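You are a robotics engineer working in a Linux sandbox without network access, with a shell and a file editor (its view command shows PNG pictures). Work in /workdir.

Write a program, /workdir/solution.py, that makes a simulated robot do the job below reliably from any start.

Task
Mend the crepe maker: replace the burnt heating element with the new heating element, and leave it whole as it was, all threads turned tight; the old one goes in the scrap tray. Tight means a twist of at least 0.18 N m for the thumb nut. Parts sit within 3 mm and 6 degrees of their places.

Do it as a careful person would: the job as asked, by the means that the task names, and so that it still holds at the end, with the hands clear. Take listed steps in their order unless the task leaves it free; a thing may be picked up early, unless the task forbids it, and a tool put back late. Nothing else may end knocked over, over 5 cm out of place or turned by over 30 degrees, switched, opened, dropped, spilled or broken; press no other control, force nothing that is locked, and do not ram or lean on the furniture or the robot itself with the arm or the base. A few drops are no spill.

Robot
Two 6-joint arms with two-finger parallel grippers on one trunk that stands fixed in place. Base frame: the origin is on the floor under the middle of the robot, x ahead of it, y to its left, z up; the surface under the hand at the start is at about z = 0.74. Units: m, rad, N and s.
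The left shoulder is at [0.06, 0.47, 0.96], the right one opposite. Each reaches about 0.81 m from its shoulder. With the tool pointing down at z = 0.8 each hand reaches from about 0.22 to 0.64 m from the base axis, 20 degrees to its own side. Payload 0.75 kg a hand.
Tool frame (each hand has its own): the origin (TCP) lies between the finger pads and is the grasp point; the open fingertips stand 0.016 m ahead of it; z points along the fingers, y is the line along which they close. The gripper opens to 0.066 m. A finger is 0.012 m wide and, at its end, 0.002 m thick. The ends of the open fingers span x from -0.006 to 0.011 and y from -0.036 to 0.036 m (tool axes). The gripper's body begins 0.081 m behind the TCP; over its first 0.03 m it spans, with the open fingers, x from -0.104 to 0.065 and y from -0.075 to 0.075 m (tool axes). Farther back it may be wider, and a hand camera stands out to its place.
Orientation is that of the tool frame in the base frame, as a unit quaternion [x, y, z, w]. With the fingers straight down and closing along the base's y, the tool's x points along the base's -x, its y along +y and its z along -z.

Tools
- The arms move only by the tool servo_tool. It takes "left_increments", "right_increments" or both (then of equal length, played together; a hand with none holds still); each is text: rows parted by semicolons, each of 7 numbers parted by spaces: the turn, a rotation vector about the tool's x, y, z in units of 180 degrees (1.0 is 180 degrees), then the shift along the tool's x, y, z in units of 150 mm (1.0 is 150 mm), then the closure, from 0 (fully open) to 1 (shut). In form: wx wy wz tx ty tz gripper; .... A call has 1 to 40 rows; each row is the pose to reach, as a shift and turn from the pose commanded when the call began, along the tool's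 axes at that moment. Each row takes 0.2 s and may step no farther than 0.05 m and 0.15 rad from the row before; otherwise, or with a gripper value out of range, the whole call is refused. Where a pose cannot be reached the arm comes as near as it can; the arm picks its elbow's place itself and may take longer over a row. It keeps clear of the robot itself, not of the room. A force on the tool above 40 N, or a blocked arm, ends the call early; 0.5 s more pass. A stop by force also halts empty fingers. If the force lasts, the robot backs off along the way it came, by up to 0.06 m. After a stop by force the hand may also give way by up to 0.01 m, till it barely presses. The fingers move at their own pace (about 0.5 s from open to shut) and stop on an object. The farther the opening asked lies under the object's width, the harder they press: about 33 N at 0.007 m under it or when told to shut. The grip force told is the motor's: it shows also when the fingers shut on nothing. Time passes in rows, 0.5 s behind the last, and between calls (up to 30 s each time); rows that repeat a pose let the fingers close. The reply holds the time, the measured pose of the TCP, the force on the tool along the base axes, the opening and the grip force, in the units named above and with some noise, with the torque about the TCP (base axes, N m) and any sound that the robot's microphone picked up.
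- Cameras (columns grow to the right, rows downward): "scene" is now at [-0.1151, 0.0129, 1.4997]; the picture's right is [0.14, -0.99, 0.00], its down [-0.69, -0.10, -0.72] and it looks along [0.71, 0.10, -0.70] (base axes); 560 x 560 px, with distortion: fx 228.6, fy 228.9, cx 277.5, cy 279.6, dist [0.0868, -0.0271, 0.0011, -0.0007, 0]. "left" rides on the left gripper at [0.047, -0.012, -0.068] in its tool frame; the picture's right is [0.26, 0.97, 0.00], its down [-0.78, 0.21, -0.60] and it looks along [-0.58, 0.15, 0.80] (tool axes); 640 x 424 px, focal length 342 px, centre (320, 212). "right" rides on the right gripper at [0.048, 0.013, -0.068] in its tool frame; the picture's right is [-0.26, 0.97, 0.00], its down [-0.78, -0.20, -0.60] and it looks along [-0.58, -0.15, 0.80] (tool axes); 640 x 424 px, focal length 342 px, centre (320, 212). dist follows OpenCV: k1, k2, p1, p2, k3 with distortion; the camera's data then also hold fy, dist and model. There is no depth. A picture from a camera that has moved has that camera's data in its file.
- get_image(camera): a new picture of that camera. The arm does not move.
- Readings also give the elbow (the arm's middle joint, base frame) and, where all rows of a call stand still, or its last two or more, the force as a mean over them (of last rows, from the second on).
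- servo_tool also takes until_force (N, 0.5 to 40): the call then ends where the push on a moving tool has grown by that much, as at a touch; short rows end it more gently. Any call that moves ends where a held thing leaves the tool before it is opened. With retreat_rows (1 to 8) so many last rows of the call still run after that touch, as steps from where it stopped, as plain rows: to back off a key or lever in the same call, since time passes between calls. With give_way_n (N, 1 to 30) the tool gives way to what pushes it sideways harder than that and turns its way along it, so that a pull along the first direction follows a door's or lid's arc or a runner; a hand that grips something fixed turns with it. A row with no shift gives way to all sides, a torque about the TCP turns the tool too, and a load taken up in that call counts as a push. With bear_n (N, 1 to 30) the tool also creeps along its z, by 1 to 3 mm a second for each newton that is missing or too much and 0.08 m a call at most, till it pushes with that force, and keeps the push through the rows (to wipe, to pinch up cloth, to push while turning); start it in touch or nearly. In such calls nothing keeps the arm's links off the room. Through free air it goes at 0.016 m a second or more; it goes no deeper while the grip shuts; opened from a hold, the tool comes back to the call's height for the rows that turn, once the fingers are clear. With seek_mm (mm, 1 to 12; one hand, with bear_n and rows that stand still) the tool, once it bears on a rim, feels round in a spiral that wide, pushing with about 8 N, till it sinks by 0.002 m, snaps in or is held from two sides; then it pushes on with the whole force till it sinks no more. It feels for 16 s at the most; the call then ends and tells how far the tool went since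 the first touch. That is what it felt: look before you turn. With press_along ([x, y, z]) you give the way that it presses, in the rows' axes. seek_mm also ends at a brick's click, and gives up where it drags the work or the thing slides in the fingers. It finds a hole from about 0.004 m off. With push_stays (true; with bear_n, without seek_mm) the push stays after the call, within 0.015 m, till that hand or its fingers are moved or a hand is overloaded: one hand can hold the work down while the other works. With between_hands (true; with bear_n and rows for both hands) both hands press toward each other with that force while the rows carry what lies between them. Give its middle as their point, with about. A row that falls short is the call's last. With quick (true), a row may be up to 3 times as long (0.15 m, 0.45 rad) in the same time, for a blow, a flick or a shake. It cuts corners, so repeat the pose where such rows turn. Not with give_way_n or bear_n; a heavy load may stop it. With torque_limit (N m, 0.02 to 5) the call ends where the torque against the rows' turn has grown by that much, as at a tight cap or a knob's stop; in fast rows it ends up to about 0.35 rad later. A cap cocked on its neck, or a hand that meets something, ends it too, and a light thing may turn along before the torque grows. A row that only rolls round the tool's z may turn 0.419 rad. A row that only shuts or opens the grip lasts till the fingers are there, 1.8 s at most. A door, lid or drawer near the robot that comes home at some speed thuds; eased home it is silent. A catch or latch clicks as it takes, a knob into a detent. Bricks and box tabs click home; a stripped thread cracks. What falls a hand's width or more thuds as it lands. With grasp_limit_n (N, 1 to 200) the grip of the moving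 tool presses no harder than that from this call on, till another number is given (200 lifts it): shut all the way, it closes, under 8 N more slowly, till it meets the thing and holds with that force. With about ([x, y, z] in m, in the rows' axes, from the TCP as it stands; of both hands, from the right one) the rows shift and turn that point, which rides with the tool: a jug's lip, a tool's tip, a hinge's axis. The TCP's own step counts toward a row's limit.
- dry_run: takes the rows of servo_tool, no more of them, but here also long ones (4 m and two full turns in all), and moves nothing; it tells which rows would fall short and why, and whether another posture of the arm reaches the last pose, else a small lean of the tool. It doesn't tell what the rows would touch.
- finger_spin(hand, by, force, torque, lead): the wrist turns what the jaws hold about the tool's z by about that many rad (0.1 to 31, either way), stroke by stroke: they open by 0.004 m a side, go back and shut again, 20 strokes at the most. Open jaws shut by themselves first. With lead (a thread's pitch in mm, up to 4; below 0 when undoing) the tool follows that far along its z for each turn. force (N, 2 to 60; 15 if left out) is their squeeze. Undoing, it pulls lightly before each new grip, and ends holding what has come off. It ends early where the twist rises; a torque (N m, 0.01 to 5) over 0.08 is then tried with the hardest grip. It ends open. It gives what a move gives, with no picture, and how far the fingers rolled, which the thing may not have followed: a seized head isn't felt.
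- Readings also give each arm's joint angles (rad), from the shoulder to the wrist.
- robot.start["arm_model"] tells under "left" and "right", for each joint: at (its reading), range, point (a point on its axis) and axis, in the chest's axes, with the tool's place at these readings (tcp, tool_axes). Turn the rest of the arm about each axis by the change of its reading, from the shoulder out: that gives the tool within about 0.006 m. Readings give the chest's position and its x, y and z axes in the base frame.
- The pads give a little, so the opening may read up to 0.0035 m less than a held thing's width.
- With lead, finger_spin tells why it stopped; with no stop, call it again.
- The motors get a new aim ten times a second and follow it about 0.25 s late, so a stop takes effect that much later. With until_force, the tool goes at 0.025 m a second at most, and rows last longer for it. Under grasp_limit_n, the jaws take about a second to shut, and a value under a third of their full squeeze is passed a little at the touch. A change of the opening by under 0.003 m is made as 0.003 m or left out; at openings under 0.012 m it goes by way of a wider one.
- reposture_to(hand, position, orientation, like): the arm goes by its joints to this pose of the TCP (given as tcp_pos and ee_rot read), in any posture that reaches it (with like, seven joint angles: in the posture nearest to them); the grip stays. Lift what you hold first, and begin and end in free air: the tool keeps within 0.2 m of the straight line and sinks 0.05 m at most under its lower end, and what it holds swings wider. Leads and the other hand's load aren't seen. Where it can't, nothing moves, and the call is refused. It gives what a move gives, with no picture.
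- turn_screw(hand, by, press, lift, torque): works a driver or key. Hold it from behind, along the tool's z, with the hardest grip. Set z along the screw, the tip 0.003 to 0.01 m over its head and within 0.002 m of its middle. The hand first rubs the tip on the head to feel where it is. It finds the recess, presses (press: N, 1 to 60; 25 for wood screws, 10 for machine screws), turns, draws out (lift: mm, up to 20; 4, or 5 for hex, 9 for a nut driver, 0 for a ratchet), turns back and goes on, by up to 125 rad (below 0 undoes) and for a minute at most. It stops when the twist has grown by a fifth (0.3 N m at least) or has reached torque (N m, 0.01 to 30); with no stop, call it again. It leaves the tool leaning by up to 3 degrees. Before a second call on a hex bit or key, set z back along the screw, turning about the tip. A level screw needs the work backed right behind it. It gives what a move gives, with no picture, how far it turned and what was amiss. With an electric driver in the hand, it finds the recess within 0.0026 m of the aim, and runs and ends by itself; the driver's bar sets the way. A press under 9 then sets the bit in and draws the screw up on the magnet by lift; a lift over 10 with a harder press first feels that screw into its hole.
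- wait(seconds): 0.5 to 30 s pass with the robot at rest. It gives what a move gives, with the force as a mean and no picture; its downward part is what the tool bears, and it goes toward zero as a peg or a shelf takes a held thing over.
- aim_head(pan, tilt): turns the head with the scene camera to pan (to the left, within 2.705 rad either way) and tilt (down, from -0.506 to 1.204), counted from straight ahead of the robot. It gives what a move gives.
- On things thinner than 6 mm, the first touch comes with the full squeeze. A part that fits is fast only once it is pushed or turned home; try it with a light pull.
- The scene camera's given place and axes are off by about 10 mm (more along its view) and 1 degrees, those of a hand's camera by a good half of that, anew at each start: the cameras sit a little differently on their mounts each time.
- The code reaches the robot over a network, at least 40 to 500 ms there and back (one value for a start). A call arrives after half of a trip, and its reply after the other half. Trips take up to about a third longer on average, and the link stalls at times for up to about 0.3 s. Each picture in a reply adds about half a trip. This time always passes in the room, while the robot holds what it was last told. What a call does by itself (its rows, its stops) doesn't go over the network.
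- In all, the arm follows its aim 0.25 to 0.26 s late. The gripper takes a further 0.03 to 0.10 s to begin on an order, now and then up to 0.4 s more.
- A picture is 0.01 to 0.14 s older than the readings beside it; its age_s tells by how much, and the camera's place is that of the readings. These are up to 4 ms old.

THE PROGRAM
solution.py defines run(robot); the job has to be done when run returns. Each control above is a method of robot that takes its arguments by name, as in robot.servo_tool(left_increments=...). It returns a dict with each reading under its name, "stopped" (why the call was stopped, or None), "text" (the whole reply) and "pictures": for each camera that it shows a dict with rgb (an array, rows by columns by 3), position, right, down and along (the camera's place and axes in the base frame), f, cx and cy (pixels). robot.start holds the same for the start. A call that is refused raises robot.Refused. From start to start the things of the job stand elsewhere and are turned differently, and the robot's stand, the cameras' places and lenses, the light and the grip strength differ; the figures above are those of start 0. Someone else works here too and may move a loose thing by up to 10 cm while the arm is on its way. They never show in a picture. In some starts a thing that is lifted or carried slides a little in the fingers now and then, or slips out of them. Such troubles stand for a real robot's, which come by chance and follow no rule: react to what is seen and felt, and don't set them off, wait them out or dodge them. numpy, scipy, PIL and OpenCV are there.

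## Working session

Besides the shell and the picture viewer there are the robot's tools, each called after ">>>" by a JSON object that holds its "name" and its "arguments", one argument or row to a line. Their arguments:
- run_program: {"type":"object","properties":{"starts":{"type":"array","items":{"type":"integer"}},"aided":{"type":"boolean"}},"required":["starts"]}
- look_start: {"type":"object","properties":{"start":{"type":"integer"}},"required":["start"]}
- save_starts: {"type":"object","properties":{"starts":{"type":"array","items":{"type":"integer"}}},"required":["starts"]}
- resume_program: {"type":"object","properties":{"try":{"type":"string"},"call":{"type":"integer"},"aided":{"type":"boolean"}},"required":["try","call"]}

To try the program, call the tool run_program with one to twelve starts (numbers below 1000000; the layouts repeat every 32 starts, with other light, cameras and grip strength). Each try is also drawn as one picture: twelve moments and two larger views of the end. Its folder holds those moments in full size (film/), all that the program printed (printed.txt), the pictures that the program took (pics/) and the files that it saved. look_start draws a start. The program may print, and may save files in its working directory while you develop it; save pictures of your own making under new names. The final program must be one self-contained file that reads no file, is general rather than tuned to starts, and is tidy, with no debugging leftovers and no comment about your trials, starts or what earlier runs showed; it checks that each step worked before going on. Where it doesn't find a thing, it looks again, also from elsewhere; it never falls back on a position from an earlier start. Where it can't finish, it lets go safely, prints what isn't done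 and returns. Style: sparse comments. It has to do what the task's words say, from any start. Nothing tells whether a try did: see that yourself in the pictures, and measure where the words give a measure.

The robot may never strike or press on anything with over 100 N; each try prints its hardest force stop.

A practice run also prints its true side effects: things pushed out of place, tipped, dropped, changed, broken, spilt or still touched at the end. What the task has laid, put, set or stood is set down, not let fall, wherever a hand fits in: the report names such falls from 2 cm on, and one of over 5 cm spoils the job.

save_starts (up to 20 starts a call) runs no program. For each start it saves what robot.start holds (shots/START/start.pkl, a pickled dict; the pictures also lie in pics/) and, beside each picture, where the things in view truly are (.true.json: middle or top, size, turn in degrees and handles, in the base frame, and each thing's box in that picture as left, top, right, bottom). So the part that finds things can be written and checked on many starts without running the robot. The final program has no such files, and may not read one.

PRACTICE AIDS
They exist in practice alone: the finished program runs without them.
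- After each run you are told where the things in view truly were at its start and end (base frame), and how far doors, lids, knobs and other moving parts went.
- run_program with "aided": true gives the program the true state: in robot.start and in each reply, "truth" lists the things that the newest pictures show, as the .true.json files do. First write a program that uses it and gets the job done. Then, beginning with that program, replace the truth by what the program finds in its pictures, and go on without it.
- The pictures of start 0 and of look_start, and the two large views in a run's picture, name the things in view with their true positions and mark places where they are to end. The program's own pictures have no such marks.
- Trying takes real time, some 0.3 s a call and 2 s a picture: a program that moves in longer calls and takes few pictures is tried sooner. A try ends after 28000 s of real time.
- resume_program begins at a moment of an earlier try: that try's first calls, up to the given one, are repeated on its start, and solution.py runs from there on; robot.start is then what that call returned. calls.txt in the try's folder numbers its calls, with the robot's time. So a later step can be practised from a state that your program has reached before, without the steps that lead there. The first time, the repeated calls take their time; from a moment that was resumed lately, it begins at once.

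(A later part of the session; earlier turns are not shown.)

```bash
cd /workdir/dev; cat src/60_handling* src/65_nuts*
```

```text
# ---------------------------------------------------------------- taking and putting

LEAN = 0.72


class Handling(Looking):
    def holds(self, arm, part):
        widths = (part.width, 0.01) if part is self.bar else (part.width,)
        return any(abs(arm.opening - width) < 0.004 for width in widths)

    def attach(self, arm, part, pose):
        arm.load, arm.carried, arm.span = part, inv(arm.camera(arm.q)) @ pose, arm.opening
        part.fitted = False

    def take(self, arm, part, grip):
        """Grips a part, in its seat or where it lies, at the tool pose grip in the part's frame."""
        self.alone(arm)
        arm.grip = closure(part.width + FINGER_ROOM)
        arm.swing(part.pose @ grip @ up(-0.035), CLEAR)
        pic = self.see(arm, need=part.fitted)
        if part.fitted:
            part.pose = self.seat(part)
        if not self.spot(arm, pic, part, *((TRACKED, 18) if part.fitted else (LYING, 40))):
            self.lose(part, 'where it was')
        part.astray = not part.fitted
        arm.approach(part.pose @ grip)
        arm.fingers(0)
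        if not self.holds(arm, part):
            raise Trouble('the fingers missed the %s' % part.name)
        self.attach(arm, part, part.pose)

    def lift(self, arm, height=0.03):
        arm.line(up(height) @ arm.pose, step=0.012)
        self.see(arm)

    def carry(self, arm, P):
        """Swings the load to the pose P, high enough to pass over the maker."""
        hang = arm.pose[2, 3] - arm.load.shape.cloud(arm.load_pose)[:, 2].min()
        arm.swing(arm.placing(P), max(CLEAR, TABLE + 0.14 + hang))

    def release(self, arm):
        part = arm.load
        part.pose, part.astray, arm.load = arm.load_pose, True, None
        arm.fingers(arm.opening + min(FINGER_ROOM, 0.8 * arm.opening))
        arm.line(arm.pose @ up(-0.035))

    def put(self, arm, place):
        part = arm.load
        self.carry(arm, up(0.014) @ place)
        self.see(arm)
        arm.line(arm.placing(up(0.0005) @ place), step=0.006, free=False)
        self.release(arm)
        if tilt_of(place) < 0.01:
            self.spot(arm, arm.look(), part, guess=place)

    def lay(self, arm, places):
        """Puts what a hand holds down at the first of the places that it reaches."""
        grip = inv(arm.load_pose) @ arm.pose
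        for spare, place in ((s, P) for s in (0.8, 0.2) for P in places):
            place = self.holdable(arm, arm.load, place, grip, spare)
            if place is not None:
                return self.put(arm, place)
        raise Trouble('there is no place within reach for the %s' % arm.load.name)

    def let_go(self, *arms):
        """Lowers what the hands hold till it is borne, wherever that is, and opens them."""
        for _ in range(30):
            before = [arm.pose for arm in arms]
            if min(apply(T, PAD)[2] for T in before) < TABLE + 0.008:
                break
            self.rig.play({arm: arm.path([up(-0.008) @ arm.pose]) for arm in arms})
            if any((T - arm.pose)[2, 3] < 0.003 or arm.read('force')[2] > 10 for arm, T in zip(arms, before)):
                break
        self.rig.ease(*arms)
        for arm in arms:
            self.release(arm)

    def pick(self, arm, part, grips, spare):
        """Takes a part from where it lies with the first of the grips that the arm can use."""
        for grip in grips:
            pose = self.holdable(arm, part, part.pose, grip, spare)
            if pose is not None:
                part.pose = pose
                self.take(arm, part, grip)
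                self.lift(arm)
                return True
        return False

    def transfer(self, part, places):
        """Brings a part to one of the places or, where no grip serves at both ends, a stage nearer."""
        for spare in (1.0, 0.3):
            grips = {arm: [G for G in part.grips if any(self.grips_at(arm, part, P, [G], spare) for P in places)]
                     for arm in self.arms}
            for arm in self.arms:
                if self.pick(arm, part, grips[arm], spare):
                    return self.lay(arm, places)
            for giver, taker in ((a, b) for a in self.arms for b in self.arms if grips[b]):
                if self.hand_over(part, giver, taker, grips[taker], spare):
                    return
        raise Trouble('the %s is out of reach' % part.name)

    def hand_over(self, part, giver, taker, wanted, spare):
        """Lays a part where the taker can use one of the grips that it wants."""
        usable = self.grips_at(giver, part, part.pose, None, spare)
        near = part.pose[:2, 3] if giver is taker else (self.table.low[0] + 0.13, -0.06)
        yaws = np.array([-90, -120, 180, -150, -60, 150, -30, 90, 120, 0][:10 // len(part.turns) or 1]) * DEG
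        gap, overhang = (0.02, 0.0) if spare > 0.5 else (0.01, 0.052 * (part.shape is ELEMENT))
        for P in self.free_places(part.foot, near, yaws, self.footprints(part), gap, overhang, 0.25) if usable else ():
            grips = self.grips_at(giver, part, P, usable, spare + 0.2)
            if grips and self.grips_at(taker, part, P, wanted, spare + 0.4):
                self.pick(giver, part, grips, spare)
                self.lay(giver, [P])
                return True
        return False

    def stow(self, part):
        """Sees to it that a part lies at its park."""
        for _ in range(4):
            self.ready(part)
            misses = [norm(apply(part.pose @ turn - part.park, part.foot)).max() for turn in part.turns]
            if min(misses) < 0.025:
                return
            self.transfer(part, [part.park])
        raise Trouble('the %s cannot be laid aside' % part.name)

    # parts that have tumbled

    def ready(self, part):
        """Finds a part that has gone astray, and sets it upright if it has tumbled."""
        for _ in range(5):
            if part.astray:
                self.search(part)
            if not (tilt_of(part.pose) > 0.45 if part.shape is NUT else part is self.bar and part.pose[2, 1] > 0.6):
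                return
            self.turn_up(part)
        raise Trouble('the %s cannot be set upright' % part.name)

    def turnings(self, part, pose):
        """Ways to turn a tumbled part a stage toward upright: its pose, the grip, and the attitude to let it go in."""
        if part is self.bar:
            return [(pose, tf(part.middle) @ rx(-np.pi / 2) @ tips((0, 0, 0), yaw, pitch), rz(np.pi / 2) @ rx(0.84))
                    for pitch in (0, 0.3, -0.3, 0.6) for yaw in (0, np.pi)]
        tilt, centre, ways = tilt_of(pose), apply(pose, part.middle), []
        excess = tilt - np.pi / 2 * (tilt > 2)
        leans = [(a, b) for a in (0.4, 0.55, LEAN, 0.1) for b in (0.4, 0.55, LEAN, 0.1) if -0.1 < excess - a - b < 0.33]
        leans.sort(key=lambda ab: abs(excess - sum(ab)))
        for before, after in leans + [(a, -a) for a in (0, 0.35, -0.35, 0.65, -0.65)]:
            for yaw in np.arange(12) * np.pi / 6 if tilt > 2.8 else [np.arctan2(pose[1, 2], pose[0, 2])]:
                P = flat(*centre, yaw) @ ry(tilt) @ tf(-part.middle)
                for T in (tips(centre, yaw, -before), tips(centre, yaw + np.pi, before)):
                    ways.append((P, inv(P) @ T @ up(0.003 * (tilt < 2)), ry(tilt - before - after)))
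        return ways

    def turn_up(self, part):
        """Takes a part with the hand leaning one way, and sets it down with the hand leaning the other."""
        things, opening, ways = self.things(part), part.width + FINGER_ROOM, self.turnings(part, part.pose)
        places = {arm: list(self.free_places(
            part.foot, part.centre[:2], bearing(arm, part.centre) + np.array([90, -90, 60, -60, 120, -120]) * DEG,
            self.footprints(part), 0.02, -0.02, 0.3))[:1500:5] for arm in self.arms}

        def goes_on(arm, P):
            onward = self.turnings(part, P)[:2] if part.shape is NUT and 0.45 < tilt_of(P) < 2 else None
            return not onward or any(self.can(arm, Q @ grip, 0.7, things, opening) for Q, grip, _ in onward)

        for spare in (0.7, 0.25):
            for (pose, grip, attitude), arm in ((way, arm) for way in ways for arm in self.arms):
                if self.can(arm, pose @ grip, spare, things, opening):
                    for place in (up(0.001) @ P @ part.grounded(attitude) for P in places[arm]):
                        if self.can(arm, place @ grip, spare + 0.2, things, opening) and goes_on(arm, place):
                            part.pose = pose
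                            self.take(arm, part, grip)
                            self.lift(arm)
                            return self.put(arm, place)
        raise Trouble('the %s has fallen out of reach' % part.name)


# ---------------------------------------------------------------- fitting parts over pins

class Fitting(Handling):
    """holes names, for each arm at work, the point of the load that has to pass over a pin."""

    def borne(self, holes):
        """The pose of a load that is held by one hand or by two."""
        if len(holes) == 1:
            return next(iter(holes)).load_pose
        a, b = (apply(arm.load_pose, holes[arm]) for arm in self.arms)
        x = unit(b - a)
        P = flat(*(a + b) / 2, np.arctan2(x[1], x[0])) @ ry(-np.arcsin(x[2]))
        return P @ tf(-sum(holes.values()) / 2)

    def bring(self, holes, *places, step=0.006, free=True):
        P, way = self.borne(holes), []
        for A, B in zip((P,) + places, places):
            move = twist(inv(A) @ B)
            n = int(max(norm(move[:3]) / step, norm(move[3:]) / 0.05)) + 1
            way += [blend(A, B, k / n) @ inv(P) for k in range(1, n + 1)]
        self.rig.move({arm: arm.checked([arm.solve(D @ arm.pose) for D in way]) for arm in holes}, free)

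    def offset(self, arm, hole):
        """How far a hole of the load is from its place, along the maker's axes."""
        return apply(inv(self.seat(arm.load)) @ arm.load_pose, hole) - hole

    def shoulder_step(self, arm, hole, height):
        """The step of the shoulder alone that lowers a hole to a height over its place."""
        depth = max(0.0, self.offset(arm, hole)[2] - height)
        return np.eye(6)[1] * arm.joint_steps(apply(arm.load_pose, hole), -depth * Z)[1]

    def sink(self, holes, height):
        self.rig.move({arm: arm.nudged(self.shoulder_step(arm, hole, height)) for arm, hole in holes.items()})
        for arm in holes:
            self.see(arm)
        log('sunk', [np.round((self.offset(arm, hole)) * 1e3, 1) for arm, hole in holes.items()], [arm.read('force') for arm in holes])
        return max(self.offset(arm, hole)[2] for arm, hole in holes.items())

    def aim_at(self, holes, mouth, oriented):
        """Hovers just over the pins' tips, and turns the wrists till the shoulders need only sink."""
        for _ in range(5):
            for arm in holes:
                self.see(arm, need=True)
            misses = {arm: mouth * Z - self.offset(arm, hole) for arm, hole in holes.items()}
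            along, steps = np.mean([miss[0] for miss in misses.values()]), {}
            for arm, hole in holes.items():
                shift = self.rig.anchor[:3, :3] @ (along, *misses[arm][1:])
                turn = wrap(yaw_of(self.rig.anchor) - yaw_of(arm.load_pose)) if oriented else None
                step = arm.joint_steps(apply(arm.load_pose, hole), shift, turn)
                step[1] *= 1 + 2 * MM / shift[2] if shift[2] < -3.2 * MM else 0
                steps[arm] = step * (np.abs(step) > [1, 0, 1, 2.2e-3, 2.2e-3, 5e-3])
            log('aim', [np.round(m * 1e3, 1) for m in misses.values()], [np.round(s * 1e3, 1) for s in steps.values()])
            if not np.any(list(steps.values())):
                return
            self.rig.move({arm: arm.nudged(step) for arm, step in steps.items()})

    def feel_round(self, holes, radius, oriented):
        """Circles with the wrists while the load bears on the pins."""
        t = np.arange(1, 19) / 18
        path = np.vstack([np.c_[np.cos(16 * t), np.sin(16 * t), 0 * t, np.sin(11 * t) / 0.09] * (radius * t)[:, None], np.zeros(4)])
        aims = {}
        for arm, hole in holes.items():
            start, point = arm.joints_of(arm.aim), apply(arm.load_pose, hole)
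            steps = [arm.joint_steps(point, p[:3], p[3] if oriented else None) * (0, 0, 0, 1, 1, 1) for p in path]
            aims[arm] = [forward(arm.side, start + step) for step in steps]
        self.rig.move(aims)

    def slip_on(self, holes, mouth, oriented=False, deep=False):
        """Lowers the load till its holes have passed the tips of their pins, at the height mouth over its seat."""
        part = next(iter(holes)).load

        def passes(depth):
            return (self.sink(holes, mouth - depth) < mouth - 0.002
                    and (not deep or self.sink(holes, mouth - 0.011) < mouth - 0.006))

        for attempt in range(4):
            seat = self.seat(part)
            if part.shape is NUT:
                seat = flat(*seat[:3, 3], yaw_of(self.borne(holes)))
            self.bring(holes, up(mouth + 0.008) @ seat, free=attempt == 0)
            self.aim_at(holes, mouth, oriented)
            if passes(0.005):
                return
            self.feel_round(holes, (3 + attempt) * MM, oriented)
            if passes(0.0035):
                return
        raise Trouble('the %s does not go on' % part.name)

    def offer(self, part, seat, mouth):
        """Carries a part with the left hand to over its pins."""
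        arm = self.left
        self.ready(part)
        grips = [G for G in part.upright if self.can(arm, seat @ G, 0.5)]
        if not self.pick(arm, part, grips, 0.3):
            self.stow(part)
            if not self.pick(arm, part, grips, 0.1):
                raise Trouble('the %s is out of reach' % part.name)
        self.carry(arm, up(mouth + 0.02) @ seat)
        self.see(arm, need=True)
        if tilt_of(inv(arm.load_pose) @ arm.pose) < np.pi - 0.12:
            raise Trouble('the %s is askew in the fingers' % part.name)

    def leave_seated(self, arm):
        part = arm.load
        self.rig.ease(arm)
        self.release(arm)
        part.fitted, part.astray = True, False
        self.check_seated(arm, part)

    def check_seated(self, arm, part):
        pic = self.see(arm)
        fit = find(pic, part.shape, self.seat(part), TRACKED * (1, 1, 1, 3, 3, 3), [(HOUSING, self.rig.anchor)])
        P = inv(self.seat(part)) @ pic.pose @ fit.T
        spot = part.spot * (-arm.side, 1, 1)
        say('seated', part.name, '%.2f' % fit.share, mmdeg(P), np.round((apply(P, spot) - spot) * 1e3, 1))
        if fit.share < 0.55 or np.any(np.abs(apply(P, spot) - spot) > (0.004, 0.004, 0.0028)) or tilt_of(P) > 4 * DEG:
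            part.pose = pic.pose @ fit.T
            self.lose(part, 'down in its seat')

    def look_up(self, part):
        """Finds a part that has gone astray, which may have dropped into its seat."""
        if part.astray:
            self.search(part)
            x, y, z = apply(inv(self.seat(part)) @ part.pose, part.middle) - part.middle
            part.fitted = np.hypot(x, y) < 0.005 and abs(z) < (0.017 if part.shape is NUT else 0.003) and tilt_of(part.pose) < 0.15


# ---------------------------------------------------------------- the thumb nuts

ROLL_END = 2.85
PERCH, STUD_TIP = 6 * MM, 14 * MM
ASTRIDE = 0.04
ORIGIN = np.zeros(3)


def rolled(A, angle, shift=0.0):
    n = int(abs(angle) / 0.415) + 1
    return [up(shift * k / n) @ A @ rz(angle * k / n) for k in range(1, n + 1)]


class Nuts(Fitting):
    def over(self, nut, roll, lift=0.0):
        """The left hand upright round a nut, its last joint at roll."""
        T = tips(apply(nut.pose, nut.spot) + lift * Z)
        return T @ tf(PAD) @ rz(self.left.solve(T)[5] - roll) @ tf(-PAD)

    def straddle(self, nut, roll):
        arm = self.left
        self.alone(arm)
        nut.pose = self.seat(nut)
        arm.grip = closure(ASTRIDE)
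        arm.swing(self.over(nut, roll, 0.026), CLEAR)
        pic = self.see(arm)
        if not self.spot(arm, pic, nut, TRACKED * (2, 2, 2, 1, 1, 1), 40, self.seat(nut)):
            self.lose(nut, 'on its stud')
        arm.line(self.over(nut, roll), step=0.012)

    def centre(self, nut, roll):
        """Brings the open fingers round a nut, and tells how far it stands over its seat."""
        arm = self.left
        if abs(arm.q[5] - roll) > 0.5 or arm.opening < ASTRIDE - 0.005:
            arm.fingers(ASTRIDE)
            self.straddle(nut, roll)
        if not self.spot(arm, arm.look(), nut, TRACKED * (1.5, 1.5, 1.5, 1, 1, 1)):
            self.lose(nut, 'on its stud')
        for _ in range(3):
            if np.all(np.abs(apply(inv(arm.pose) @ nut.pose, nut.spot) - PAD) < [0.002, 0.003, 0.002]):
                break
            arm.line(self.over(nut, roll))
        log('risen %.1f' % ((nut.pose - self.seat(nut))[2, 3] * 1e3))
        return (nut.pose - self.seat(nut))[2, 3]

    def on_axis(self, nut):
        """The command that puts the hand's axis on the nut's."""
        return tf((nut.pose - self.left.pose)[:3, 3] * (1, 1, 0)) @ self.left.read_pose()

    def stroke(self, nut, angle, back=True):
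        """Shuts the fingers and turns; then opens them and turns back."""
        A = self.on_axis(nut)
        steps = [0.0, A] + rolled(A, angle, 0.001 if angle < 0 else -0.002)
        nut.pose = up(-angle / (2 * np.pi) * 0.9 * MM) @ nut.pose
        return self.rig.play({self.left: steps + ([ASTRIDE] + rolled(steps[-1], -angle) if back else [])})

    def turn_back(self, angle):
        self.rig.play({self.left: [ASTRIDE] + rolled(self.left.aim, angle)})

    def unscrew(self, nut):
        arm = self.left
        self.straddle(nut, -ROLL_END)
        for count in range(16):
            risen = self.centre(nut, -ROLL_END)
            nearly = count >= 6 or (risen > 5.5 * MM and count > 0)
            if not self.stroke(nut, -2 * ROLL_END, back=not nearly) or not nearly:
                continue
            if self.holds(arm, nut):
                arm.line(up(0.007) @ arm.pose, free=False)
                say('lift', count, arm.read('force'))
                if arm.read('force')[2] > -9:
                    self.attach(arm, nut, tf(apply(arm.pose, PAD) - nut.spot))
                    return self.lift(arm)
                self.rig.ease(arm)
            self.turn_back(2 * ROLL_END)
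        raise Trouble('the %s does not come off' % nut.name)

    def perch(self, nut):
        """Sets a nut on its stud, the camera looking across the maker."""
        arm, inward = self.left, -np.sign(nut.seat[0, 3])
        self.offer(nut, self.seat(nut) @ rz(np.pi / 2 - 0.8 * inward if inward else 0.8), STUD_TIP)
        self.slip_on({arm: ORIGIN}, STUD_TIP)
        self.sink({arm: ORIGIN}, PERCH - MM)
        nut.pose, nut.fitted, nut.astray, arm.load = tf(arm.load_pose[:3, 3]), True, False, None
        self.rig.ease(arm)
        self.turn_back(arm.q[5] - ROLL_END)

    def wind(self, nut):
        """A slow stroke; where it meets resistance, twists on as hard as the grip allows and tells the torque."""
        arm, A = self.left, self.on_axis(nut)
        self.rig.play({arm: [0.0, A]})
        turns = [up(-0.001) @ A @ rz(2 * ROLL_END * k / 30) for k in range(1, 31)]
        if self.rig.play({arm: turns}, torque_limit=0.12):
            self.turn_back(-2 * ROLL_END)
            return 0.0
        torque = 0.0
        while torque < 0.45 and self.holds(arm, nut) and len(turns) > 26 and arm.q[5] > -ROLL_END:
            self.rig.play({arm: [arm.aim @ rz(0.05)]})
            torque, turns = max(torque, arm.read('wrist_torque')[2]), turns[1:]
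        self.turn_back(arm.q[5] - ROLL_END)
        return torque

    def tighten(self, nut):
        torque = 0.0
        for count in range(16):
            risen = self.centre(nut, ROLL_END)
            friction = min(abs(self.left.read('wrist_torque')[2]), 0.14) if count else 0.14
            if torque > friction + 0.22 and risen < 1.2 * MM:
                say('tight', nut.name, count, torque, friction, '%.1f' % (risen * 1e3))
                return self.left.line(up(0.035) @ self.left.pose)
            if risen > 1.5 * MM and count < 7:
                self.stroke(nut, 2 * ROLL_END)
            else:
                torque = self.wind(nut)
        raise Trouble('the %s does not get tight' % nut.name)
```

```bash
cd /workdir/dev; cat src/70_job* src/90_run* devhead.py devrun.py
```

```text
# ---------------------------------------------------------------- the job

EAR = 0.13
PLUG_MOUTH, BAR_MOUTHS, PLATE_MOUTH = 11 * MM, (23.5 * MM, 11.5 * MM), 19.5 * MM
OVER_STUDS = 0.07


def ears(M):
    return apply(M, [(-EAR, 0, 0), (EAR, 0, 0)])


def towed(M, g, goal):
    """The poses that the maker takes while its ear on the side g is drawn straight to goal."""
    ear, tail, way = apply(M, (g * EAR, 0, 0)), apply(M, (-g * 0.2, 0, 0)), []
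    for p in np.linspace(ear, goal, int(norm(goal - ear) / 0.012) + 2)[1:]:
        ahead = unit(p - tail)
        tail = p - (0.2 + EAR) * ahead
        way.append(flat(*(p - EAR * ahead), np.arctan2(g * ahead[1], g * ahead[0])))
    return way


class Job(Nuts):
    def prepare(self):
        for arm in self.arms:
            arm.grip = 0.0
        self.rig.move({arm: arm.route(down((0.36, 0.42 * arm.side, 0.97))) for arm in self.arms}, free=True)
        for arm in self.arms:
            for x, y in ((0.3, 0.3), (0.34, 0.55), (0.25, 0.45)):
                if arm.find_mount():
                    break
                arm.swing(down((x, y * arm.side, 0.97), 0.6 * arm.side))
        self.find_maker()
        self.home = self.rig.anchor
        self.survey(self.new, self.tray)

    # sliding the maker

    def tow_plan(self, goal):
        """Which hand is to take which ear, how, and where to draw it, to bring the maker nearer to goal."""
        M = self.rig.anchor
        room = self.room_beside(self.footprints()[1:])
        least = min(room[cells(apply(P, MAKER_FOOT))].min() for P in (M, goal))
        misses = dict(zip((-1, 1), ears(goal) - ears(M)))
        for share, g in ((s, g) for s in (1, 0.7, 0.4) for g in sorted(misses, key=lambda g: -norm(misses[g]))):
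            end = apply(M, (g * EAR, 0, 0)) + share * misses[g]
            way = towed(M, g, end)
            foot = np.array([apply(P, MAKER_FOOT) for P in way])
            if (norm(share * misses[g]) < 0.014 or room[cells(foot)].min() < min(least - 0.004, 0.008)
                    or not self.table.over(foot, 0.05).all()):
                continue
            for pitch, arm in ((p, arm) for p in np.arange(0, 0.65, 0.1) for arm in self.arms):
                grip = tips((g * EAR, 0, 0.106), np.pi * (arm.side < 0), pitch) @ up(0.007)
                if all(arm.reaches(P @ grip, raised(P @ grip), spare=0.7) for P in (M, way[-1])):
                    return arm, g, grip, end
        return None

    def tow(self, arm, g, grip, end):
        self.alone(arm)
        arm.grip = closure(0.056)
        arm.swing(self.rig.anchor @ grip @ up(-0.045), CLEAR)
        self.see(arm, need=True)
        M = self.rig.anchor
        arm.approach(M @ grip)
        arm.fingers(0)
        if abs(arm.opening - 0.0355) > 0.005:
            raise Trouble('the fingers missed the ear of the plate')
        way = [up(0.002) @ P @ grip for P in towed(M, g, end)]
        if self.rig.play({arm: arm.path(way)}):
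            short = (way[-1] - arm.pose)[:3, 3] * (1, 1, 0)
            self.rig.play({arm: [tf(short * t) @ arm.aim for t in (0.4, 0.8, 1.1)]})
        say('tow', arm.name, g, '%.0f' % (tilt_of(grip) / DEG), np.round((way[-1] - arm.pose)[:3, 3] * 1e3), arm.read('force'), arm.opening)
        self.rig.ease(arm)
        arm.fingers(0.056)
        self.rig.set_anchor(towed(M, g, np.r_[apply(arm.pose, PAD)[:2], TABLE])[-1])
        arm.line(arm.pose @ up(-0.045))
        if not (self.face(arm, apply(self.rig.anchor, (0.06 * g, 0, 0.1)), 0.27) and self.see(arm, moved=True).maker_seen):
            self.find_maker()

    def slide(self, goal, good_enough):
        for _ in range(7):
            log('slide', mmdeg(self.rig.anchor), mmdeg(goal))
            if good_enough():
                return True
            plan = self.tow_plan(goal)
            if plan is None:
                return False
            self.tow(*plan)
        return good_enough()

    def draw_near(self):
        """Slides the maker to where the left hand reaches all of it from above and both hands reach its handles."""
        if not self.workable(self.rig.anchor, 0.8):
            bench = self.bench()
            if bench is None:
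                raise Trouble('there is no room to work on the maker')
            self.slide(bench, lambda: norm(ears(bench) - ears(self.rig.anchor)).max() < 0.06 and self.workable(self.rig.anchor, 0.8))
            self.survey()
        self.plan_parks()
        for distance, turn in ((0.3, 0.0), (0.2, 0.5)):
            if self.face(self.right, apply(self.rig.anchor, (0.1, 0, 0.1)), distance, turn):
                self.see(self.right)

    def slide_back(self):
        near = lambda limit: norm(ears(self.home) - ears(self.rig.anchor)).max() < limit
        if not self.slide(self.home, lambda: near(0.025)) and not near(0.05):
            raise Trouble('the maker is not back where it stood')

    def plan_parks(self):
        parks = next(filter(None, (self.parks(self.rig.anchor, spare) for spare in (1.0, 0.7, 0.4))), None)
        if parks is None:
            raise Trouble('there is no room to lay the parts aside')
        for part, place in parks.items():
            part.park = place
        log('parks', {p.name: mmdeg(P)[[0, 1, 5]].tolist() for p, P in parks.items()})

    # the plate

    @property
    def holes(self):
        return {arm: np.array([-arm.side * EAR, 0, 0.031]) for arm in self.arms}

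    def handle_grips(self, other_end):
        """For each hand, how it can hold the plate both where it is and at the other end, or None."""
        plate = self.plate
        if plate.astray:
            self.search(plate)
        if plate.fitted:
            plate.pose = self.seat(plate)
        plate.pose = plate.pose @ rz(np.pi * (plate.pose[1, 0] > 0))
        options = {arm: (self.handle_grip(arm, plate.pose, other_end, spare=s) for s in (1.0, 0.6, 0.2)) for arm in self.arms}
        return {arm: next((G for G in options[arm] if G is not None), None) for arm in self.arms[::-1]}

    def drag_plate(self):
        """Slides the plate over the table to its park, with whichever hand reaches it."""
        plate = self.plate
        for arm, grip in self.handle_grips(plate.park).items():
            if grip is not None:
                self.take(arm, plate, grip)
                over = up(max(0.0, plate.pose[2, 3] - TABLE) + MM) @ plate.park
                arm.line(arm.placing(over), step=0.01)
                return self.let_go(arm)
        raise Trouble('the plate is out of reach')

    def take_plate(self, other_end):
        """Takes the plate by both handles, each hand after its own look."""
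        plate, seen = self.plate, {}
        if any(grip is None for grip in self.handle_grips(other_end).values()) and not plate.fitted:
            self.drag_plate()
        for arm, grip in self.handle_grips(other_end).items():
            if grip is None:
                raise Trouble('a handle of the plate is out of reach')
            arm.grip = 0.0
            arm.swing(plate.pose @ grip @ up(-0.07), CLEAR)
            for back in (0.025, 0.0):
                pic = self.see(arm, need=plate.fitted)
                if plate.fitted:
                    plate.pose = self.seat(plate)
                elif not self.spot(arm, pic, plate, reach=40):
                    self.lose(plate, 'where it was')
                arm.line(plate.pose @ grip @ up(-back), step=0.012)
            arm.settle(plate.pose @ grip)
            seen[arm] = plate.pose
        self.rig.play({arm: [0.0] for arm in self.arms})
        if not all(self.holds(arm, plate) for arm in self.arms):
            raise Trouble('the fingers missed a handle of the plate')
        for arm in self.arms:
            self.attach(arm, plate, seen[arm])

    def carry_plate(self, place, hover):
        """Lifts the plate over the studs, carries it and brings it down to hover over a place."""
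        P, top = self.borne(self.holes), self.seat(self.plate)[2, 3] + OVER_STUDS
        if P[2, 3] < top - 0.01:
            self.bring(self.holes, up(0.022) @ P)
        for Q, step in ((flat(*P[:2, 3], top, yaw_of(P)), 0.018), (flat(*place[:2, 3], top, yaw_of(place)), 0.022),
                        (up(hover) @ place, 0.018)):
            self.bring(self.holes, Q, step=step)
            for arm in self.arms:
                self.see(arm)
            log('plate', mmdeg(self.borne(self.holes)), [arm.read('force') for arm in self.arms])

    def leave_plate(self, place):
        self.bring(self.holes, up(-0.002) @ place, free=False)
        self.plate.pose = self.borne(self.holes)
        log('plate down', mmdeg(inv(place) @ self.plate.pose), [arm.read('force') for arm in self.arms])
        self.rig.ease(*self.arms)
        for arm in self.arms:
            arm.load = None
        self.rig.play({arm: [OPEN] for arm in self.arms})
        self.rig.move({arm: arm.path([arm.pose @ up(-0.04)]) for arm in self.arms}, free=True)

    def park_plate(self):
        plate = self.plate
        self.carry_plate(plate.park, 0.014)
        self.leave_plate(plate.park)
        plate.astray = not self.spot(self.left, self.left.look(), plate)

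    def plate_off(self):
        self.take_plate(self.plate.park)
        self.park_plate()

    def plate_on(self):
        plate = self.plate
        self.take_plate(self.seat(plate))
        self.carry_plate(self.seat(plate), PLATE_MOUTH + 0.022)
        self.slip_on(self.holes, PLATE_MOUTH, deep=True)
        self.leave_plate(self.seat(plate))
        plate.fitted, plate.astray = True, False
        for arm in self.arms:
            self.check_seated(arm, plate)

    # the inside

    def remove(self, part):
        """Takes a part out of the maker and lays it aside."""
        arm = self.left
        self.look_up(part)
        if part.fitted:
            if part.shape is NUT:
                self.unscrew(part)
            else:
                part.pose = self.seat(part)
                self.take(arm, part, part.grips[0])
                if part is self.old:
                    self.unplug()
                arm.line(up(0.03) @ arm.pose, step=0.008, free=False)
                self.lift(arm, 0.02)
            self.lay(arm, [part.park])
        self.stow(part)

    def unplug(self):
        arm, P = self.left, self.left.pose
        for force in (12, 20, 28, 36, 44, 52):
            self.rig.move({arm: [blend(arm.aim, arm.pressing(P, force * Z), t) for t in (0.5, 1)]})
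            say('pull', force, arm.read('force'), np.round((arm.pose - P)[:3, 3] * 1e3, 1))
            if (arm.pose - P)[2, 3] > 0.005:
                return
        raise Trouble('the burnt element does not come out')

    def plug_in(self):
        arm, new = self.left, self.new
        self.offer(new, self.seat(new), PLUG_MOUTH + 0.01)
        self.slip_on({arm: new.spot}, PLUG_MOUTH, oriented=True)
        P = arm.placing(self.seat(new))
        for force in (8, 16, 24, 30, 35):
            self.rig.play({arm: [blend(arm.aim, arm.pressing(P, -force * Z), t) for t in (0.33, 0.66, 1)]})
            self.see(arm)
            say('push', force, arm.read('force'), np.round(self.offset(arm, new.spot) * 1e3, 1), extra(self.rig.now))
            if force > 20 and self.offset(arm, new.spot)[2] < MM:
                return self.leave_seated(arm)
        raise Trouble('the new element does not go home')

    def bar_on(self):
        arm, bar = self.left, self.bar
        self.offer(bar, self.seat(bar), BAR_MOUTHS[0])
        for mouth in BAR_MOUTHS:
            self.slip_on({arm: ORIGIN}, mouth, oriented=True)
        self.bring({arm: ORIGIN}, up(-MM) @ self.seat(bar), free=False)
        self.leave_seated(arm)

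    def screw_on(self, nut):
        self.look_up(nut)
        if not nut.fitted:
            self.perch(nut)
        self.tighten(nut)

    def tray_places(self):
        """Poses of an element that lies flat in the tray, those nearest to its middle first."""
        shifts = sorted(((x, y, 0.004) for x in (0, -0.012, 0.012) for y in (0, -0.012, 0.012)), key=lambda s: norm(np.array(s)))
        return [self.tray.pose @ tf(shift) @ rz(yaw) @ tf((0, 0.006, 0)) for shift in shifts for yaw in np.arange(24) * np.pi / 12]

    def scrap(self):
        for _ in range(5):
            self.search(self.tray)
            self.ready(self.old)
            inside = apply(inv(self.tray.pose) @ self.old.pose, np.vstack([hoops(76), patch(20, -88, -62)]))
            say('in tray', np.abs(inside).max(0))
            if np.all(np.abs(inside) < (0.109, 0.109, 0.016)):
                return
            self.transfer(self.old, self.tray_places())
        raise Trouble('the burnt element does not lie inside the tray')

    def steps(self):
        left, right, inner = self.nuts
        return [('find the maker and the parts', self.prepare),
                ('draw the maker within reach', self.draw_near),
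                ('lay the new element ready', lambda: self.stow(self.new)),
                ('take the left thumb nut off', lambda: self.remove(left)),
                ('take the right thumb nut off', lambda: self.remove(right)),
                ('lift the plate off', self.plate_off),
                ('take the inner thumb nut off', lambda: self.remove(inner)),
                ('take the clamp bar off', lambda: self.remove(self.bar)),
                ('pull the burnt element out', lambda: self.remove(self.old)),
                ('plug the new element in', self.plug_in),
                ('put the clamp bar back', self.bar_on),
                ('screw the inner thumb nut tight', lambda: self.screw_on(inner)),
                ('put the plate back', self.plate_on),
                ('screw the left thumb nut tight', lambda: self.screw_on(left)),
                ('screw the right thumb nut tight', lambda: self.screw_on(right)),
                ('lay the burnt element in the scrap tray', self.scrap),
                ('slide the maker back', self.slide_back)]

    # mishaps

    def set_down(self, arms):
        """Puts what the hands hold down at its park or, failing that, where it is."""
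        part = arms[0].load
        try:
            if len(arms) == 2:
                return self.park_plate()
            if part is not self.plate:
                if arms[0].pose[2, 3] < CLEAR - 0.03:
                    self.lift(arms[0])
                spare = self.free_places(part.foot, arms[0].pose[:2, 3], np.arange(6) * np.pi / 3, self.footprints(), 0.015)
                return self.lay(arms[0], [part.park] + list(spare)[:300:3])
        except Trouble as trouble:
            print(trouble)
        if any(arm.load for arm in arms):
            self.let_go(*(arm for arm in arms if arm.load))

    def clear_hands(self):
        """Stops pressing, sets down what is held, and lifts the hands clear."""
        self.rig.ease(*self.arms)
        for arm in self.arms:
            if not arm.load and arm.grip == 1 and arm.opening > 0.004:
                arm.fingers(arm.opening + 0.014)
            if not arm.load and arm.pose[2, 3] < CLEAR - 0.01:
                back = arm.pose @ up(-0.03)
                self.rig.play({arm: arm.path([back, raised(back)])})
        holders = [arm for arm in self.arms if arm.load]
        if holders:
            self.set_down(holders)

    def recover(self):
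        self.clear_hands()
        if self.maker_missed:
            self.find_maker()
            if self.plate.fitted and self.old.fitted:
                self.draw_near()

    def retire(self):
        self.clear_hands()
        self.rest(*self.arms)


def run(robot):
    job = Job(robot)

    def attempt(name, step, tries):
        for count in range(tries):
            try:
                if count:
                    job.recover()
                step()
                return True
            except (Trouble, robot.Refused) as trouble:
                print('%s: %s' % (name, trouble))
        return False

    steps = job.steps()
    while steps and attempt(*steps[0], tries=6):
        steps.pop(0)
    undone = [name for name, _ in steps]
    if not attempt('take the hands away', job.retire, tries=3):
        undone.append('take the hands away')
    print('Not done: ' + '; '.join(undone) if undone else 'Done.')


# ---------------------------------------------------------------- development only
import pickle, os, time
np.set_printoptions(precision=4, suppress=True, linewidth=200)
LOGF = open('log.txt', 'a'); LOG = []; NPIC = [0]
def log(*a):
    print(*a, file=LOGF, flush=True)
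def say(*a):
    log('**', *a)
    if str(a[0]).startswith(('!!', 'Trace')): print(*a)
def extra(r):
    return ' | '.join(l for l in r['text'].split('\n') if not l.startswith(('left_', 'right_', 'chest', 'head', 'clock')) and 'joints allow' not in l)
def mmdeg(T):
    return np.round(twist(T) * [1e3, 1e3, 1e3, 1 / DEG, 1 / DEG, 1 / DEG], 1)
NCALL = [0]; T0 = time.time()
START = int(os.getcwd().split('start')[-1]) if 'start' in os.getcwd() else -1
def _call(self, tool, **kw):
    r = getattr(self.robot, tool)(**kw); NCALL[0] += 1
    self.now = {**self.now, **r}
    hs = [h for h in SIDE if h + '_increments' in kw or kw.get('hand') == h] or (list(SIDE) if tool == 'wait' else [])
    opts = {k: (v if 'incr' not in k else v.count(';') + 1) for k, v in kw.items()}
    s = '#%d %.1f %s %s' % (NCALL[0], r.get('clock', 0), tool[:6], ' '.join('%s=%s' % (k.replace('_increments', ''), v) for k, v in opts.items()))
    for h in hs:
        a = getattr(self, h)
        s += ' %s%s F%s T%s op %.1f/%.0f' % (h[0].upper(), np.round(a.pose[:3, 3] * 1e3, 1), r[h + '_force'], r[h + '_wrist_torque'], r[h + '_opening'] * 1e3, r[h + '_grip_force'])
    log(s, r.get('stopped') or '', extra(r), 'rt%d' % (time.time() - T0))
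    return r
Rig.call = _call
def _picture(self, camera):
    r = self.robot.get_image(camera=camera); NCALL[0] += 1
    NPIC[0] += 1; self.now = {**self.now, **r}
    if NPIC[0] == 1: log(list(r))
    arm = getattr(self, camera, None)
    pickle.dump(dict(pic={**r['pictures'][camera], 'rgb': cv2.imencode('.jpg', r['pictures'][camera]['rgb'], [1, 95])[1]}, anchor=self.anchor, cam=camera, last={k: v for k, v in self.now.items() if k != 'pictures'}, truth=r.get('truth'), call=NCALL[0],
                     mount=arm and arm.mount, error=arm and arm.error), open('v%03d.pkl' % NPIC[0], 'wb'))
    self.truth = r.get('truth')
    log('#%d pic %d %s' % (NCALL[0], NPIC[0], camera))
    return Picture(r['pictures'][camera])
Rig.picture = _picture
def dump_state(job, name):
    rig = job.rig; plain = lambda o: {k: (v.name if k == 'load' and v else v) for k, v in vars(o).items() if k not in ('rig', 'shape', 'foot', 'grips', 'upright', 'middle', 'turns', 'seat', 'spot', 'width', 'weight')}
    st = dict(arms={h: plain(getattr(rig, h)) for h in SIDE}, parts={p.name: plain(p) for p in job.parts}, home=job.home, table=job.table and vars(job.table), call=NCALL[0], rig={k: getattr(rig, k) for k in ('state', 'doubt', 'anchor')})
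    pickle.dump(st, open('state_%s.pkl' % name, 'wb')); log('STATE', name, 'call', NCALL[0], 'rt', int(time.time() - T0))
def load_state(job, path):
    st = pickle.load(open(path, 'rb')); rig = job.rig
    for h in SIDE:
        arm = getattr(rig, h); vars(arm).update(st['arms'][h])
        arm.load = next((p for p in job.parts if p.name == arm.load), None)
    vars(rig).update(st['rig']); job.home = st['home']; job.table = Table.__new__(Table); vars(job.table).update(st['table'])
    for p in job.parts: vars(p).update(st['parts'][p.name])
    NCALL[0] = st['call']
def things(rig, *names):
    return [t['centre'] + [t['yaw'], t['tilt']] for t in getattr(rig, 'truth', None) or [] if any(n in t['name'] for n in names) and 'centre' in t]
def truth(rig, name, t=None):
    return [flat(*x['centre'][:2], x['foot_top_z'][0], x['yaw'] * DEG) for x in (t or rig.truth) if x['name'] == name]

_play = Rig.play
def play(self, aims, free=False, **o):
    q0 = {a: (a.q, a.joints_of(a.aim)) for a in aims}
    r = _play(self, aims, free, **o)
    with open('moves.pkl', 'ab') as f:
        for a, p in aims.items():
            pickle.dump(dict(call=NCALL[0], arm=a.name, free=free, q0=q0[a][0], aim0=q0[a][1], cmd=[inverse(a.side, T) for T in p if np.ndim(T)], q=a.q, F=a.read('force'), T=a.read('wrist_torque'), ok=r, op=a.opening), f)
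    return r
Rig.play = play


RESUME = @RESUME@
def run(robot):
    import traceback
    job = Job(robot); rig = job.rig
    steps = job.steps() + [("retire", job.retire)]; first, last = 0, @LAST@
    if RESUME:
        first = RESUME[1]; load_state(job, '/workdir/runs/%s_start%d/state_%d.pkl' % (RESUME[0], START, first))
    for k in range(first, min(last, len(steps))):
        name, step = steps[k]
        for attempt in range(@TRIES@):
            try:
                if attempt: job.recover()
                step(); break
            except (Trouble, robot.Refused) as t:
                say('!! %s: %s (call %d)' % (name, t, NCALL[0]))
            except Exception:
                say(traceback.format_exc()); return
        else:
            return
        dump_state(job, k + 1)
    print('end', NCALL[0], rig.now['clock'], int(time.time() - T0))
```

```bash
cd /workdir/dev; cat sim.py sub.py lg.sh vm.py lib.py
```

```text
"""Kinematic stand-in: runs solution.py against an ideal robot. usage: sim.py START [DROP_CHANCE SEED]"""
import sys,os,pickle,json,numpy as np,types,time
from scipy.spatial.transform import Rotation as Rot
start=int(sys.argv[1]); CH=float(sys.argv[2]) if len(sys.argv)>2 else 0; rng=np.random.default_rng([start,int(sys.argv[3]) if len(sys.argv)>3 else 0])
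os.makedirs(f'/tmp/sim_start{start}',exist_ok=True); os.chdir(f'/tmp/sim_start{start}')
for f in os.listdir('.'): os.remove(f)
S=types.ModuleType('s'); exec(compile(open('/workdir/solution.py').read(),'solution.py','exec'),S.__dict__)
sys.path.insert(0,'/workdir/dev'); from lay import layout
from numpy import pi
tf,inv,up,rx,ry,rz,flat,apply,norm,TABLE=S.tf,S.inv,S.up,S.rx,S.ry,S.rz,S.flat,S.apply,S.norm,S.TABLE
class Refused(Exception): pass
J=[None]; L=layout(start)
tr=lambda n:flat(*L[n]['centre'][:2],TABLE,np.radians(L[n]['yaw']))
TB=pickle.load(open('/workdir/dev/tables.pkl','rb'))[start]
W={}; HELD={}; DROPS=[]
def true(p):
    for h,(q,rel) in HELD.items():
        if q is p: return r.T[h]@rel
    return W[p] if p in W else J[0].seat(p)
def lower(p,P):
    j=J[0]; things=[(S.HOUSING,j.rig.anchor)]+[(q.shape,true(q)) for q in j.parts[:-1] if q is not p]
    P=up(TABLE-p.shape.cloud(P)[:,2].min())@P
    while min(s.distance(p.shape.cloud(inv(T)@P)).min() for s,T in things)<0: P=up(.001)@P
    return P
def settle(p,P,thrown=False):
    j=J[0]; c=apply(P,p.middle); d=c-apply(j.seat(p),p.middle)
    if not thrown and norm(d[:2])<.005 and d[2]<.016: W.pop(p,None); return
    t=S.tilt_of(P); b=np.arctan2(P[1,2],P[0,2])
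    if thrown: c=c+np.r_[rng.normal(0,.025 if p.shape is S.NUT else .012,2),0]; c[:2]=np.clip(c[:2],j.table.low+.02,j.table.high-.02)
    if p.shape is S.NUT:
        t=rng.choice([0,.8,pi/2,pi/2,pi]) if thrown else 0 if t<.58 else .8 if t<1.1 else pi/2 if t<2.04 else pi
        A=rz(rng.uniform(0,7) if thrown else b)@ry(t)
    else:
        A=rz(np.arctan2(P[1,0],P[0,0])+thrown*rng.normal(0,.25))@rx(pi/2*(p.shape is S.BAR and (rng.random()<.5 if thrown else abs(P[2,1])>.89)))
    Q=lower(p,tf(c)@A@tf(-p.middle))
    if p.shape is not S.NUT and p.shape.cloud(Q)[:,2].min()>TABLE+.01 and thrown:
        Q=min((lower(p,tf(c)@tf(w=a*np.array([np.cos(k),np.sin(k),0]))@A@tf(-p.middle)) for a in(0,.15,.3,.45) for k in np.arange(8)*pi/4),key=lambda Q:apply(Q,p.middle)[2])
    W[p]=Q
    if thrown: DROPS.append(p.name); S.log('DROP',p.name,np.round(apply(inv(j.rig.anchor)@Q,p.middle)*1e3),'tilt %.0f'%np.degrees(S.tilt_of(Q)))
class Robot:
    Refused=Refused
    def __init__(s):
        s.start=pickle.load(open(f'/workdir/shots/{start}/start.pkl','rb')); s.start['truth']=list(L.values())
        s.T={h:tf(s.start[h+'_tcp_pos'],Rot.from_quat(s.start[h+'_ee_rot']).as_rotvec()) for h in S.SIDE}; s.op={h:.066 for h in S.SIDE}; s.t=0; s.C=dict(s.T); s.rows=0; s.F=0
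    def reply(s,**k):
        r=dict(s.start); r.update(text='',stopped=None,clock=s.t); r.update(k)
        for h in S.SIDE:
            r[h+'_tcp_pos']=list(s.T[h][:3,3]); r[h+'_ee_rot']=list(Rot.from_matrix(s.T[h][:3,:3]).as_quat()); r[h+'_opening']=s.op[h]; r[h+'_force']=[0,0,s.F]
            r[h+'_joint angles']=list(np.insert(S.inverse(S.SIDE[h],s.T[h]),2,0)); r[h+'_wrist_torque']=[0,0,0.5*(s.op[h]<.03)]
        return r
    def shut(s,h):
        j=J[0]; p=apply(s.T[h],S.PAD); c=[(norm(apply(j.rig.anchor,(g*.13,0,.1))-p),.0355,None) for g in(-1,1) if j.plate.fitted and .05<s.op[h]<.06]
        for part in j.parts[:-1]:
            P=true(part); w=part.width if part is not j.bar or abs(P[:3,1]@s.T[h][:3,1])>.7 else .01
            c+=[(norm(apply(P,part.spot*(g,1,1))-p),w,part) for g in(-1,1)]
        d,w,part=min(c,key=lambda c:c[0])
        if d>.014: return 0
        if part: HELD[h]=part,inv(s.T[h])@true(part)
        return w
    def drop(s,h,thrown=False):
        if h in HELD:
            p=HELD[h][0]; P=true(p); del HELD[h]
            if not HELD: settle(p,P,thrown)
    def servo_tool(s,**k):
        n=0; stopped='torque' if 'torque_limit' in k else None; s.F=0
        for h in S.SIDE:
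            if h+'_increments' not in k: continue
            rows=[np.array(r.split(),float) for r in k[h+'_increments'].split(';')]; A=s.C[h]; B=A; qr=S.inverse(S.SIDE[h],s.T[h]); n=len(rows); q0=S.inverse(S.SIDE[h],A)
            assert n<=40
            if 'torque_limit' in k: rows=rows[:5]
            slip=h in HELD and n>7 and all(r[6]==1 for r in rows) and max(norm(r[3:6]) for r in rows)>.5 and DROPS.count(HELD[h][0].name)<2 and rng.random()<CH
            if slip: rows=rows[:1+int(rng.random()**1.5*n)]; stopped='left the tool'
            for r in rows:
                C=A@tf(r[3:6]*.15,r[:3]*pi); d=S.twist(inv(B)@C); B=C; q=S.inverse(S.SIDE[h],C)
                assert norm(d[:3])<=.05 and (norm(d[3:])<=.15 or (norm(d[3:5])<.003 and abs(d[5])<.419)),(h,d)
                assert np.all(q>S.LOW-.1) and np.all(q<S.HIGH+.1) and np.abs(q-q0).max()<.6,(h,q,q0); q0=q; qr=np.clip(qr,q-S.FRICTION*.9,q+S.FRICTION*.9)
                s.C[h]=B; s.T[h]=S.forward(S.SIDE[h],qr-getattr(J[0].rig,h).sag(qr)); o=.066*(1-r[6])
                if o>.001: s.drop(h); s.op[h]=o
                elif h not in HELD and s.op[h]>.001 and abs(s.op[h]-.0355)>1e-6: s.op[h]=s.shut(h)
            if slip: s.drop(h,True); s.op[h]=0
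            if stopped and 'tool' in stopped: s.C[h]=s.T[h]
            if h in HELD and HELD[h][0] is J[0].plate and len(HELD)==1 and (lower(J[0].plate,true(J[0].plate))-true(J[0].plate))[2,3]>0: s.F=12
        s.t+=.2*n+.7; s.rows+=n
        return s.reply(stopped=stopped)
    def get_image(s,camera):
        p=dict(s.start['pictures'][camera])
        if camera in S.SIDE:
            C=s.T[camera]@S.MOUNT[camera]; p.update(position=C[:3,3],right=C[:3,0],down=C[:3,1],along=C[:3,2]); p['rgb']=p['rgb'][:40,:40]
        return s.reply(pictures={camera:p})
    def wait(s,seconds): s.t+=seconds; return s.reply()
    def aim_head(s,**k): return s.reply()
_find=S.find
def find(pic,shape,T,*a,**k):
    if pic.w==560 and J[0].home is None: return _find(pic,shape,T,*a,**k)
    ps=[p for p in J[0].parts if p.shape is shape]
    if ps:
        p=min(ps,key=lambda p:norm(apply(true(p)-T,p.middle))); P=true(p)
        if shape is S.NUT: P=tf(apply(P,p.middle))@tf(w=Rot.align_vectors([P[:3,2]],[T[:3,2]])[0].as_rotvec())@tf(w=S.rotvec(T))@tf(-p.middle)
        elif shape is not S.ELEMENT: P=min((P@tf(p.middle)@t@tf(-p.middle) for t in(np.eye(4),rz(pi),rx(pi),ry(pi))),key=lambda Q:norm(S.rotvec(inv(Q)@T)))
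        if norm(apply(P-T,p.middle))>.025 or norm(S.rotvec(inv(P)@T))>.4: return S.Fit(inv(pic.pose)@T,np.eye(6),.2,20.)
        T=P
    return S.Fit(inv(pic.pose)@T,np.eye(6)*1e6,1.,200.)
S.find=find
def scan(pic,shape,poses,size,*a,**k):
    if pic.w==560: return [tr('crepe maker housing')]
    return [true(p) for p in J[0].parts if shape in(p.shape,S.CORES.get(p.shape)) and np.abs(apply(true(p)-poses[0],p.middle)[:2]).max()<size]
S.scan=scan; S.spin=lambda pic,shape,core,T:T; S.in_view=lambda *a:1; S.Picture.blank=lambda *a:None
S.Arm.find_mount=lambda s:True
def rt(s,pic):
    if s.home is None: s.rig.anchor=tr('crepe maker housing')
    t=S.Table.__new__(S.Table); vars(t).update(TB['table']); t.tray=TB['tray']; t.rings=lambda:[S.levelled(W[p],p.middle) for p in(s.new,s.old) if p in W]; return t
S.Job.read_table=rt
S.dump_state=lambda j,k:S.log('STATE',k,S.NCALL,r.t)
S.say=lambda *a:(S.log('**',*a),print(start,*a) if str(a[0]).startswith(('!!','Trace')) and 'slipped' not in a[0] else 0)
_init=S.Job.__init__
def init(s,r):
    _init(s,r); J[0]=s; W[s.new]=flat(*TB['new'][:2,3],TABLE,S.yaw_of(TB['new'])); W[s.tray]=TB['tray']
S.Job.__init__=init
t0=time.time(); r=Robot(); S.run(r); print(start,'left out:',[p.name for p in W if p not in(J[0].old,J[0].tray)],round(r.t),'s',S.NCALL,S.NPIC,len(DROPS),'drops','cpu %.0f'%(time.time()-t0))
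def sub(f,a,b,n=1):
    f=f if '/' in f or f.endswith('.py') else __import__('glob').glob('/workdir/dev/src/'+f+'*')[0]
    s=open(f).read(); assert s.count(a)==n,(f,a,s.count(a)); open(f,'w').write(s.replace(a,b))
#!/bin/bash
# lg.sh RUN FROM TO : log between call numbers
awk -v a=$2 -v b=$3 '/^#[0-9]/{n=substr($1,2)+0} n>=a && n<=b' /workdir/runs/$1/log.txt | sed 's/servo_ //; s/  */ /g; s/ rt[0-9]*$//; s/\[ /[/g; s/ \]/]/g; s/\. / /g; s/\.\]/]/g' | cut -c1-${4:-190}
import sys,pickle,cv2,numpy as np
sys.path.insert(0,'/workdir/dev'); from mont import mont
run=sys.argv[1]; n=int(sys.argv[2]); sc=float(sys.argv[3]); ims=[]
for k in sys.argv[4:]:
    if '/' in k: run,k=k.split('/')
    d=pickle.load(open(f'/workdir/runs/{run}/v{int(k):03d}.pkl','rb')); im=d['pic']['rgb']
    if im.ndim<3: im=cv2.imdecode(im,1)
    im=(255*(im[...,::-1]/255.)**0.7).astype(np.uint8)
    im=cv2.resize(im,None,fx=sc,fy=sc,interpolation=cv2.INTER_AREA if sc<1 else cv2.INTER_CUBIC)
    cv2.putText(im,run[4:]+' '+k,(3,14),0,0.5,(0,255,255),1); ims.append(im)
cv2.imwrite('/workdir/pics/a.png',mont(ims,n))
import glob, pickle, json, sys, os, time
sys.path.insert(0,'/workdir/dev')
from mont import mont
for _f in sorted(glob.glob('/workdir/dev/src/*.py')): exec(compile(open(_f).read(),_f,'exec'))
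np.set_printoptions(precision=4, suppress=True, linewidth=200)
def load(run,k):
    d=pickle.load(open(f'/workdir/runs/{run}/v{k:03d}.pkl','rb'))
    if d['pic']['rgb'].ndim<3: d['pic']['rgb']=cv2.imdecode(d['pic']['rgb'],1)
    return d
log=say=lambda *a:None
def mmdeg(T): return np.round(twist(T) * [1e3, 1e3, 1e3, 1 / DEG, 1 / DEG, 1 / DEG], 1)
def draw(pic,items,sc=1.5,label='',crop=None):
    im=(255*(pic.rgb[...,::-1]/255.)**0.7).astype(np.uint8)
    im=cv2.resize(im,None,fx=sc,fy=sc,interpolation=cv2.INTER_CUBIC)
    for it in items:
        shape,T,col=it[:3]
        uv=outline(pic,shape,T,it[3] if len(it)>3 else ())[2]
        for u in uv: cv2.circle(im,tuple(np.round(((u+.5)*sc-.5)*16).astype(int)),10,col,-1,cv2.LINE_AA,4)
    if crop is not None: im=im[int(crop[1]*sc):int(crop[3]*sc),int(crop[0]*sc):int(crop[2]*sc)].copy()
    cv2.putText(im,label,(3,14),0,0.5,(0,255,255),1)
    return im
def tool_of(d,h): return tf(d['last'][h+'_tcp_pos'],Rotation.from_quat(d['last'][h+'_ee_rot']).as_rotvec())
def handpic(run,k,mask=True):
    d=load(run,k); pic=Picture(d['pic']); h=d['cam']; s=SIDE[h]; e=d['error']
    q=inverse(s,tool_of(d,h)); pic.tool=forward(s,q+e[:6]); pic.pose=pic.tool@tf(e[6:9],e[9:])@d['mount']
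    if mask: mask_fingers(pic,d['mount'],d['last'][h+'_opening'])
    pic.d=d
    return pic
def npics(run): return len(glob.glob(f'/workdir/runs/{run}/v*.pkl'))
def state(run,n): return pickle.load(open(f'/workdir/runs/{run}/state_{n}.pkl','rb'))
def moves(run):
    out=[]
    with open(f'/workdir/runs/{run}/moves.pkl','rb') as f:
        try:
            while True: out.append(pickle.load(f))
        except EOFError: return out
def plot(series,title='',size=(460,300)):
    im=np.full((size[1],size[0],3),255,np.uint8); al=np.vstack([np.c_[x,y] for x,y in series]); lo,hi=np.nanmin(al,0),np.nanmax(al,0)+1e-9
    P=lambda x,y:(int(10+(x-lo[0])/(hi[0]-lo[0])*(size[0]-20)),int(size[1]-10-(y-lo[1])/(hi[1]-lo[1])*(size[1]-30)))
    cv2.line(im,P(lo[0],0),P(hi[0],0),(200,200,200));cv2.line(im,P(0,lo[1]),P(0,hi[1]),(200,200,200))
    for (x,y),c in zip(series,((200,0,0),(0,0,220),(0,150,0),(0,150,200))):
        for a,b in zip(x,y):
            if np.isfinite(a+b): cv2.circle(im,P(a,b),2,c,-1)
    cv2.putText(im,'%s x %.3g..%.3g y %.3g..%.3g'%(title,lo[0],hi[0],lo[1],hi[1]),(3,14),0,.45,(0,0,0)); return im
```

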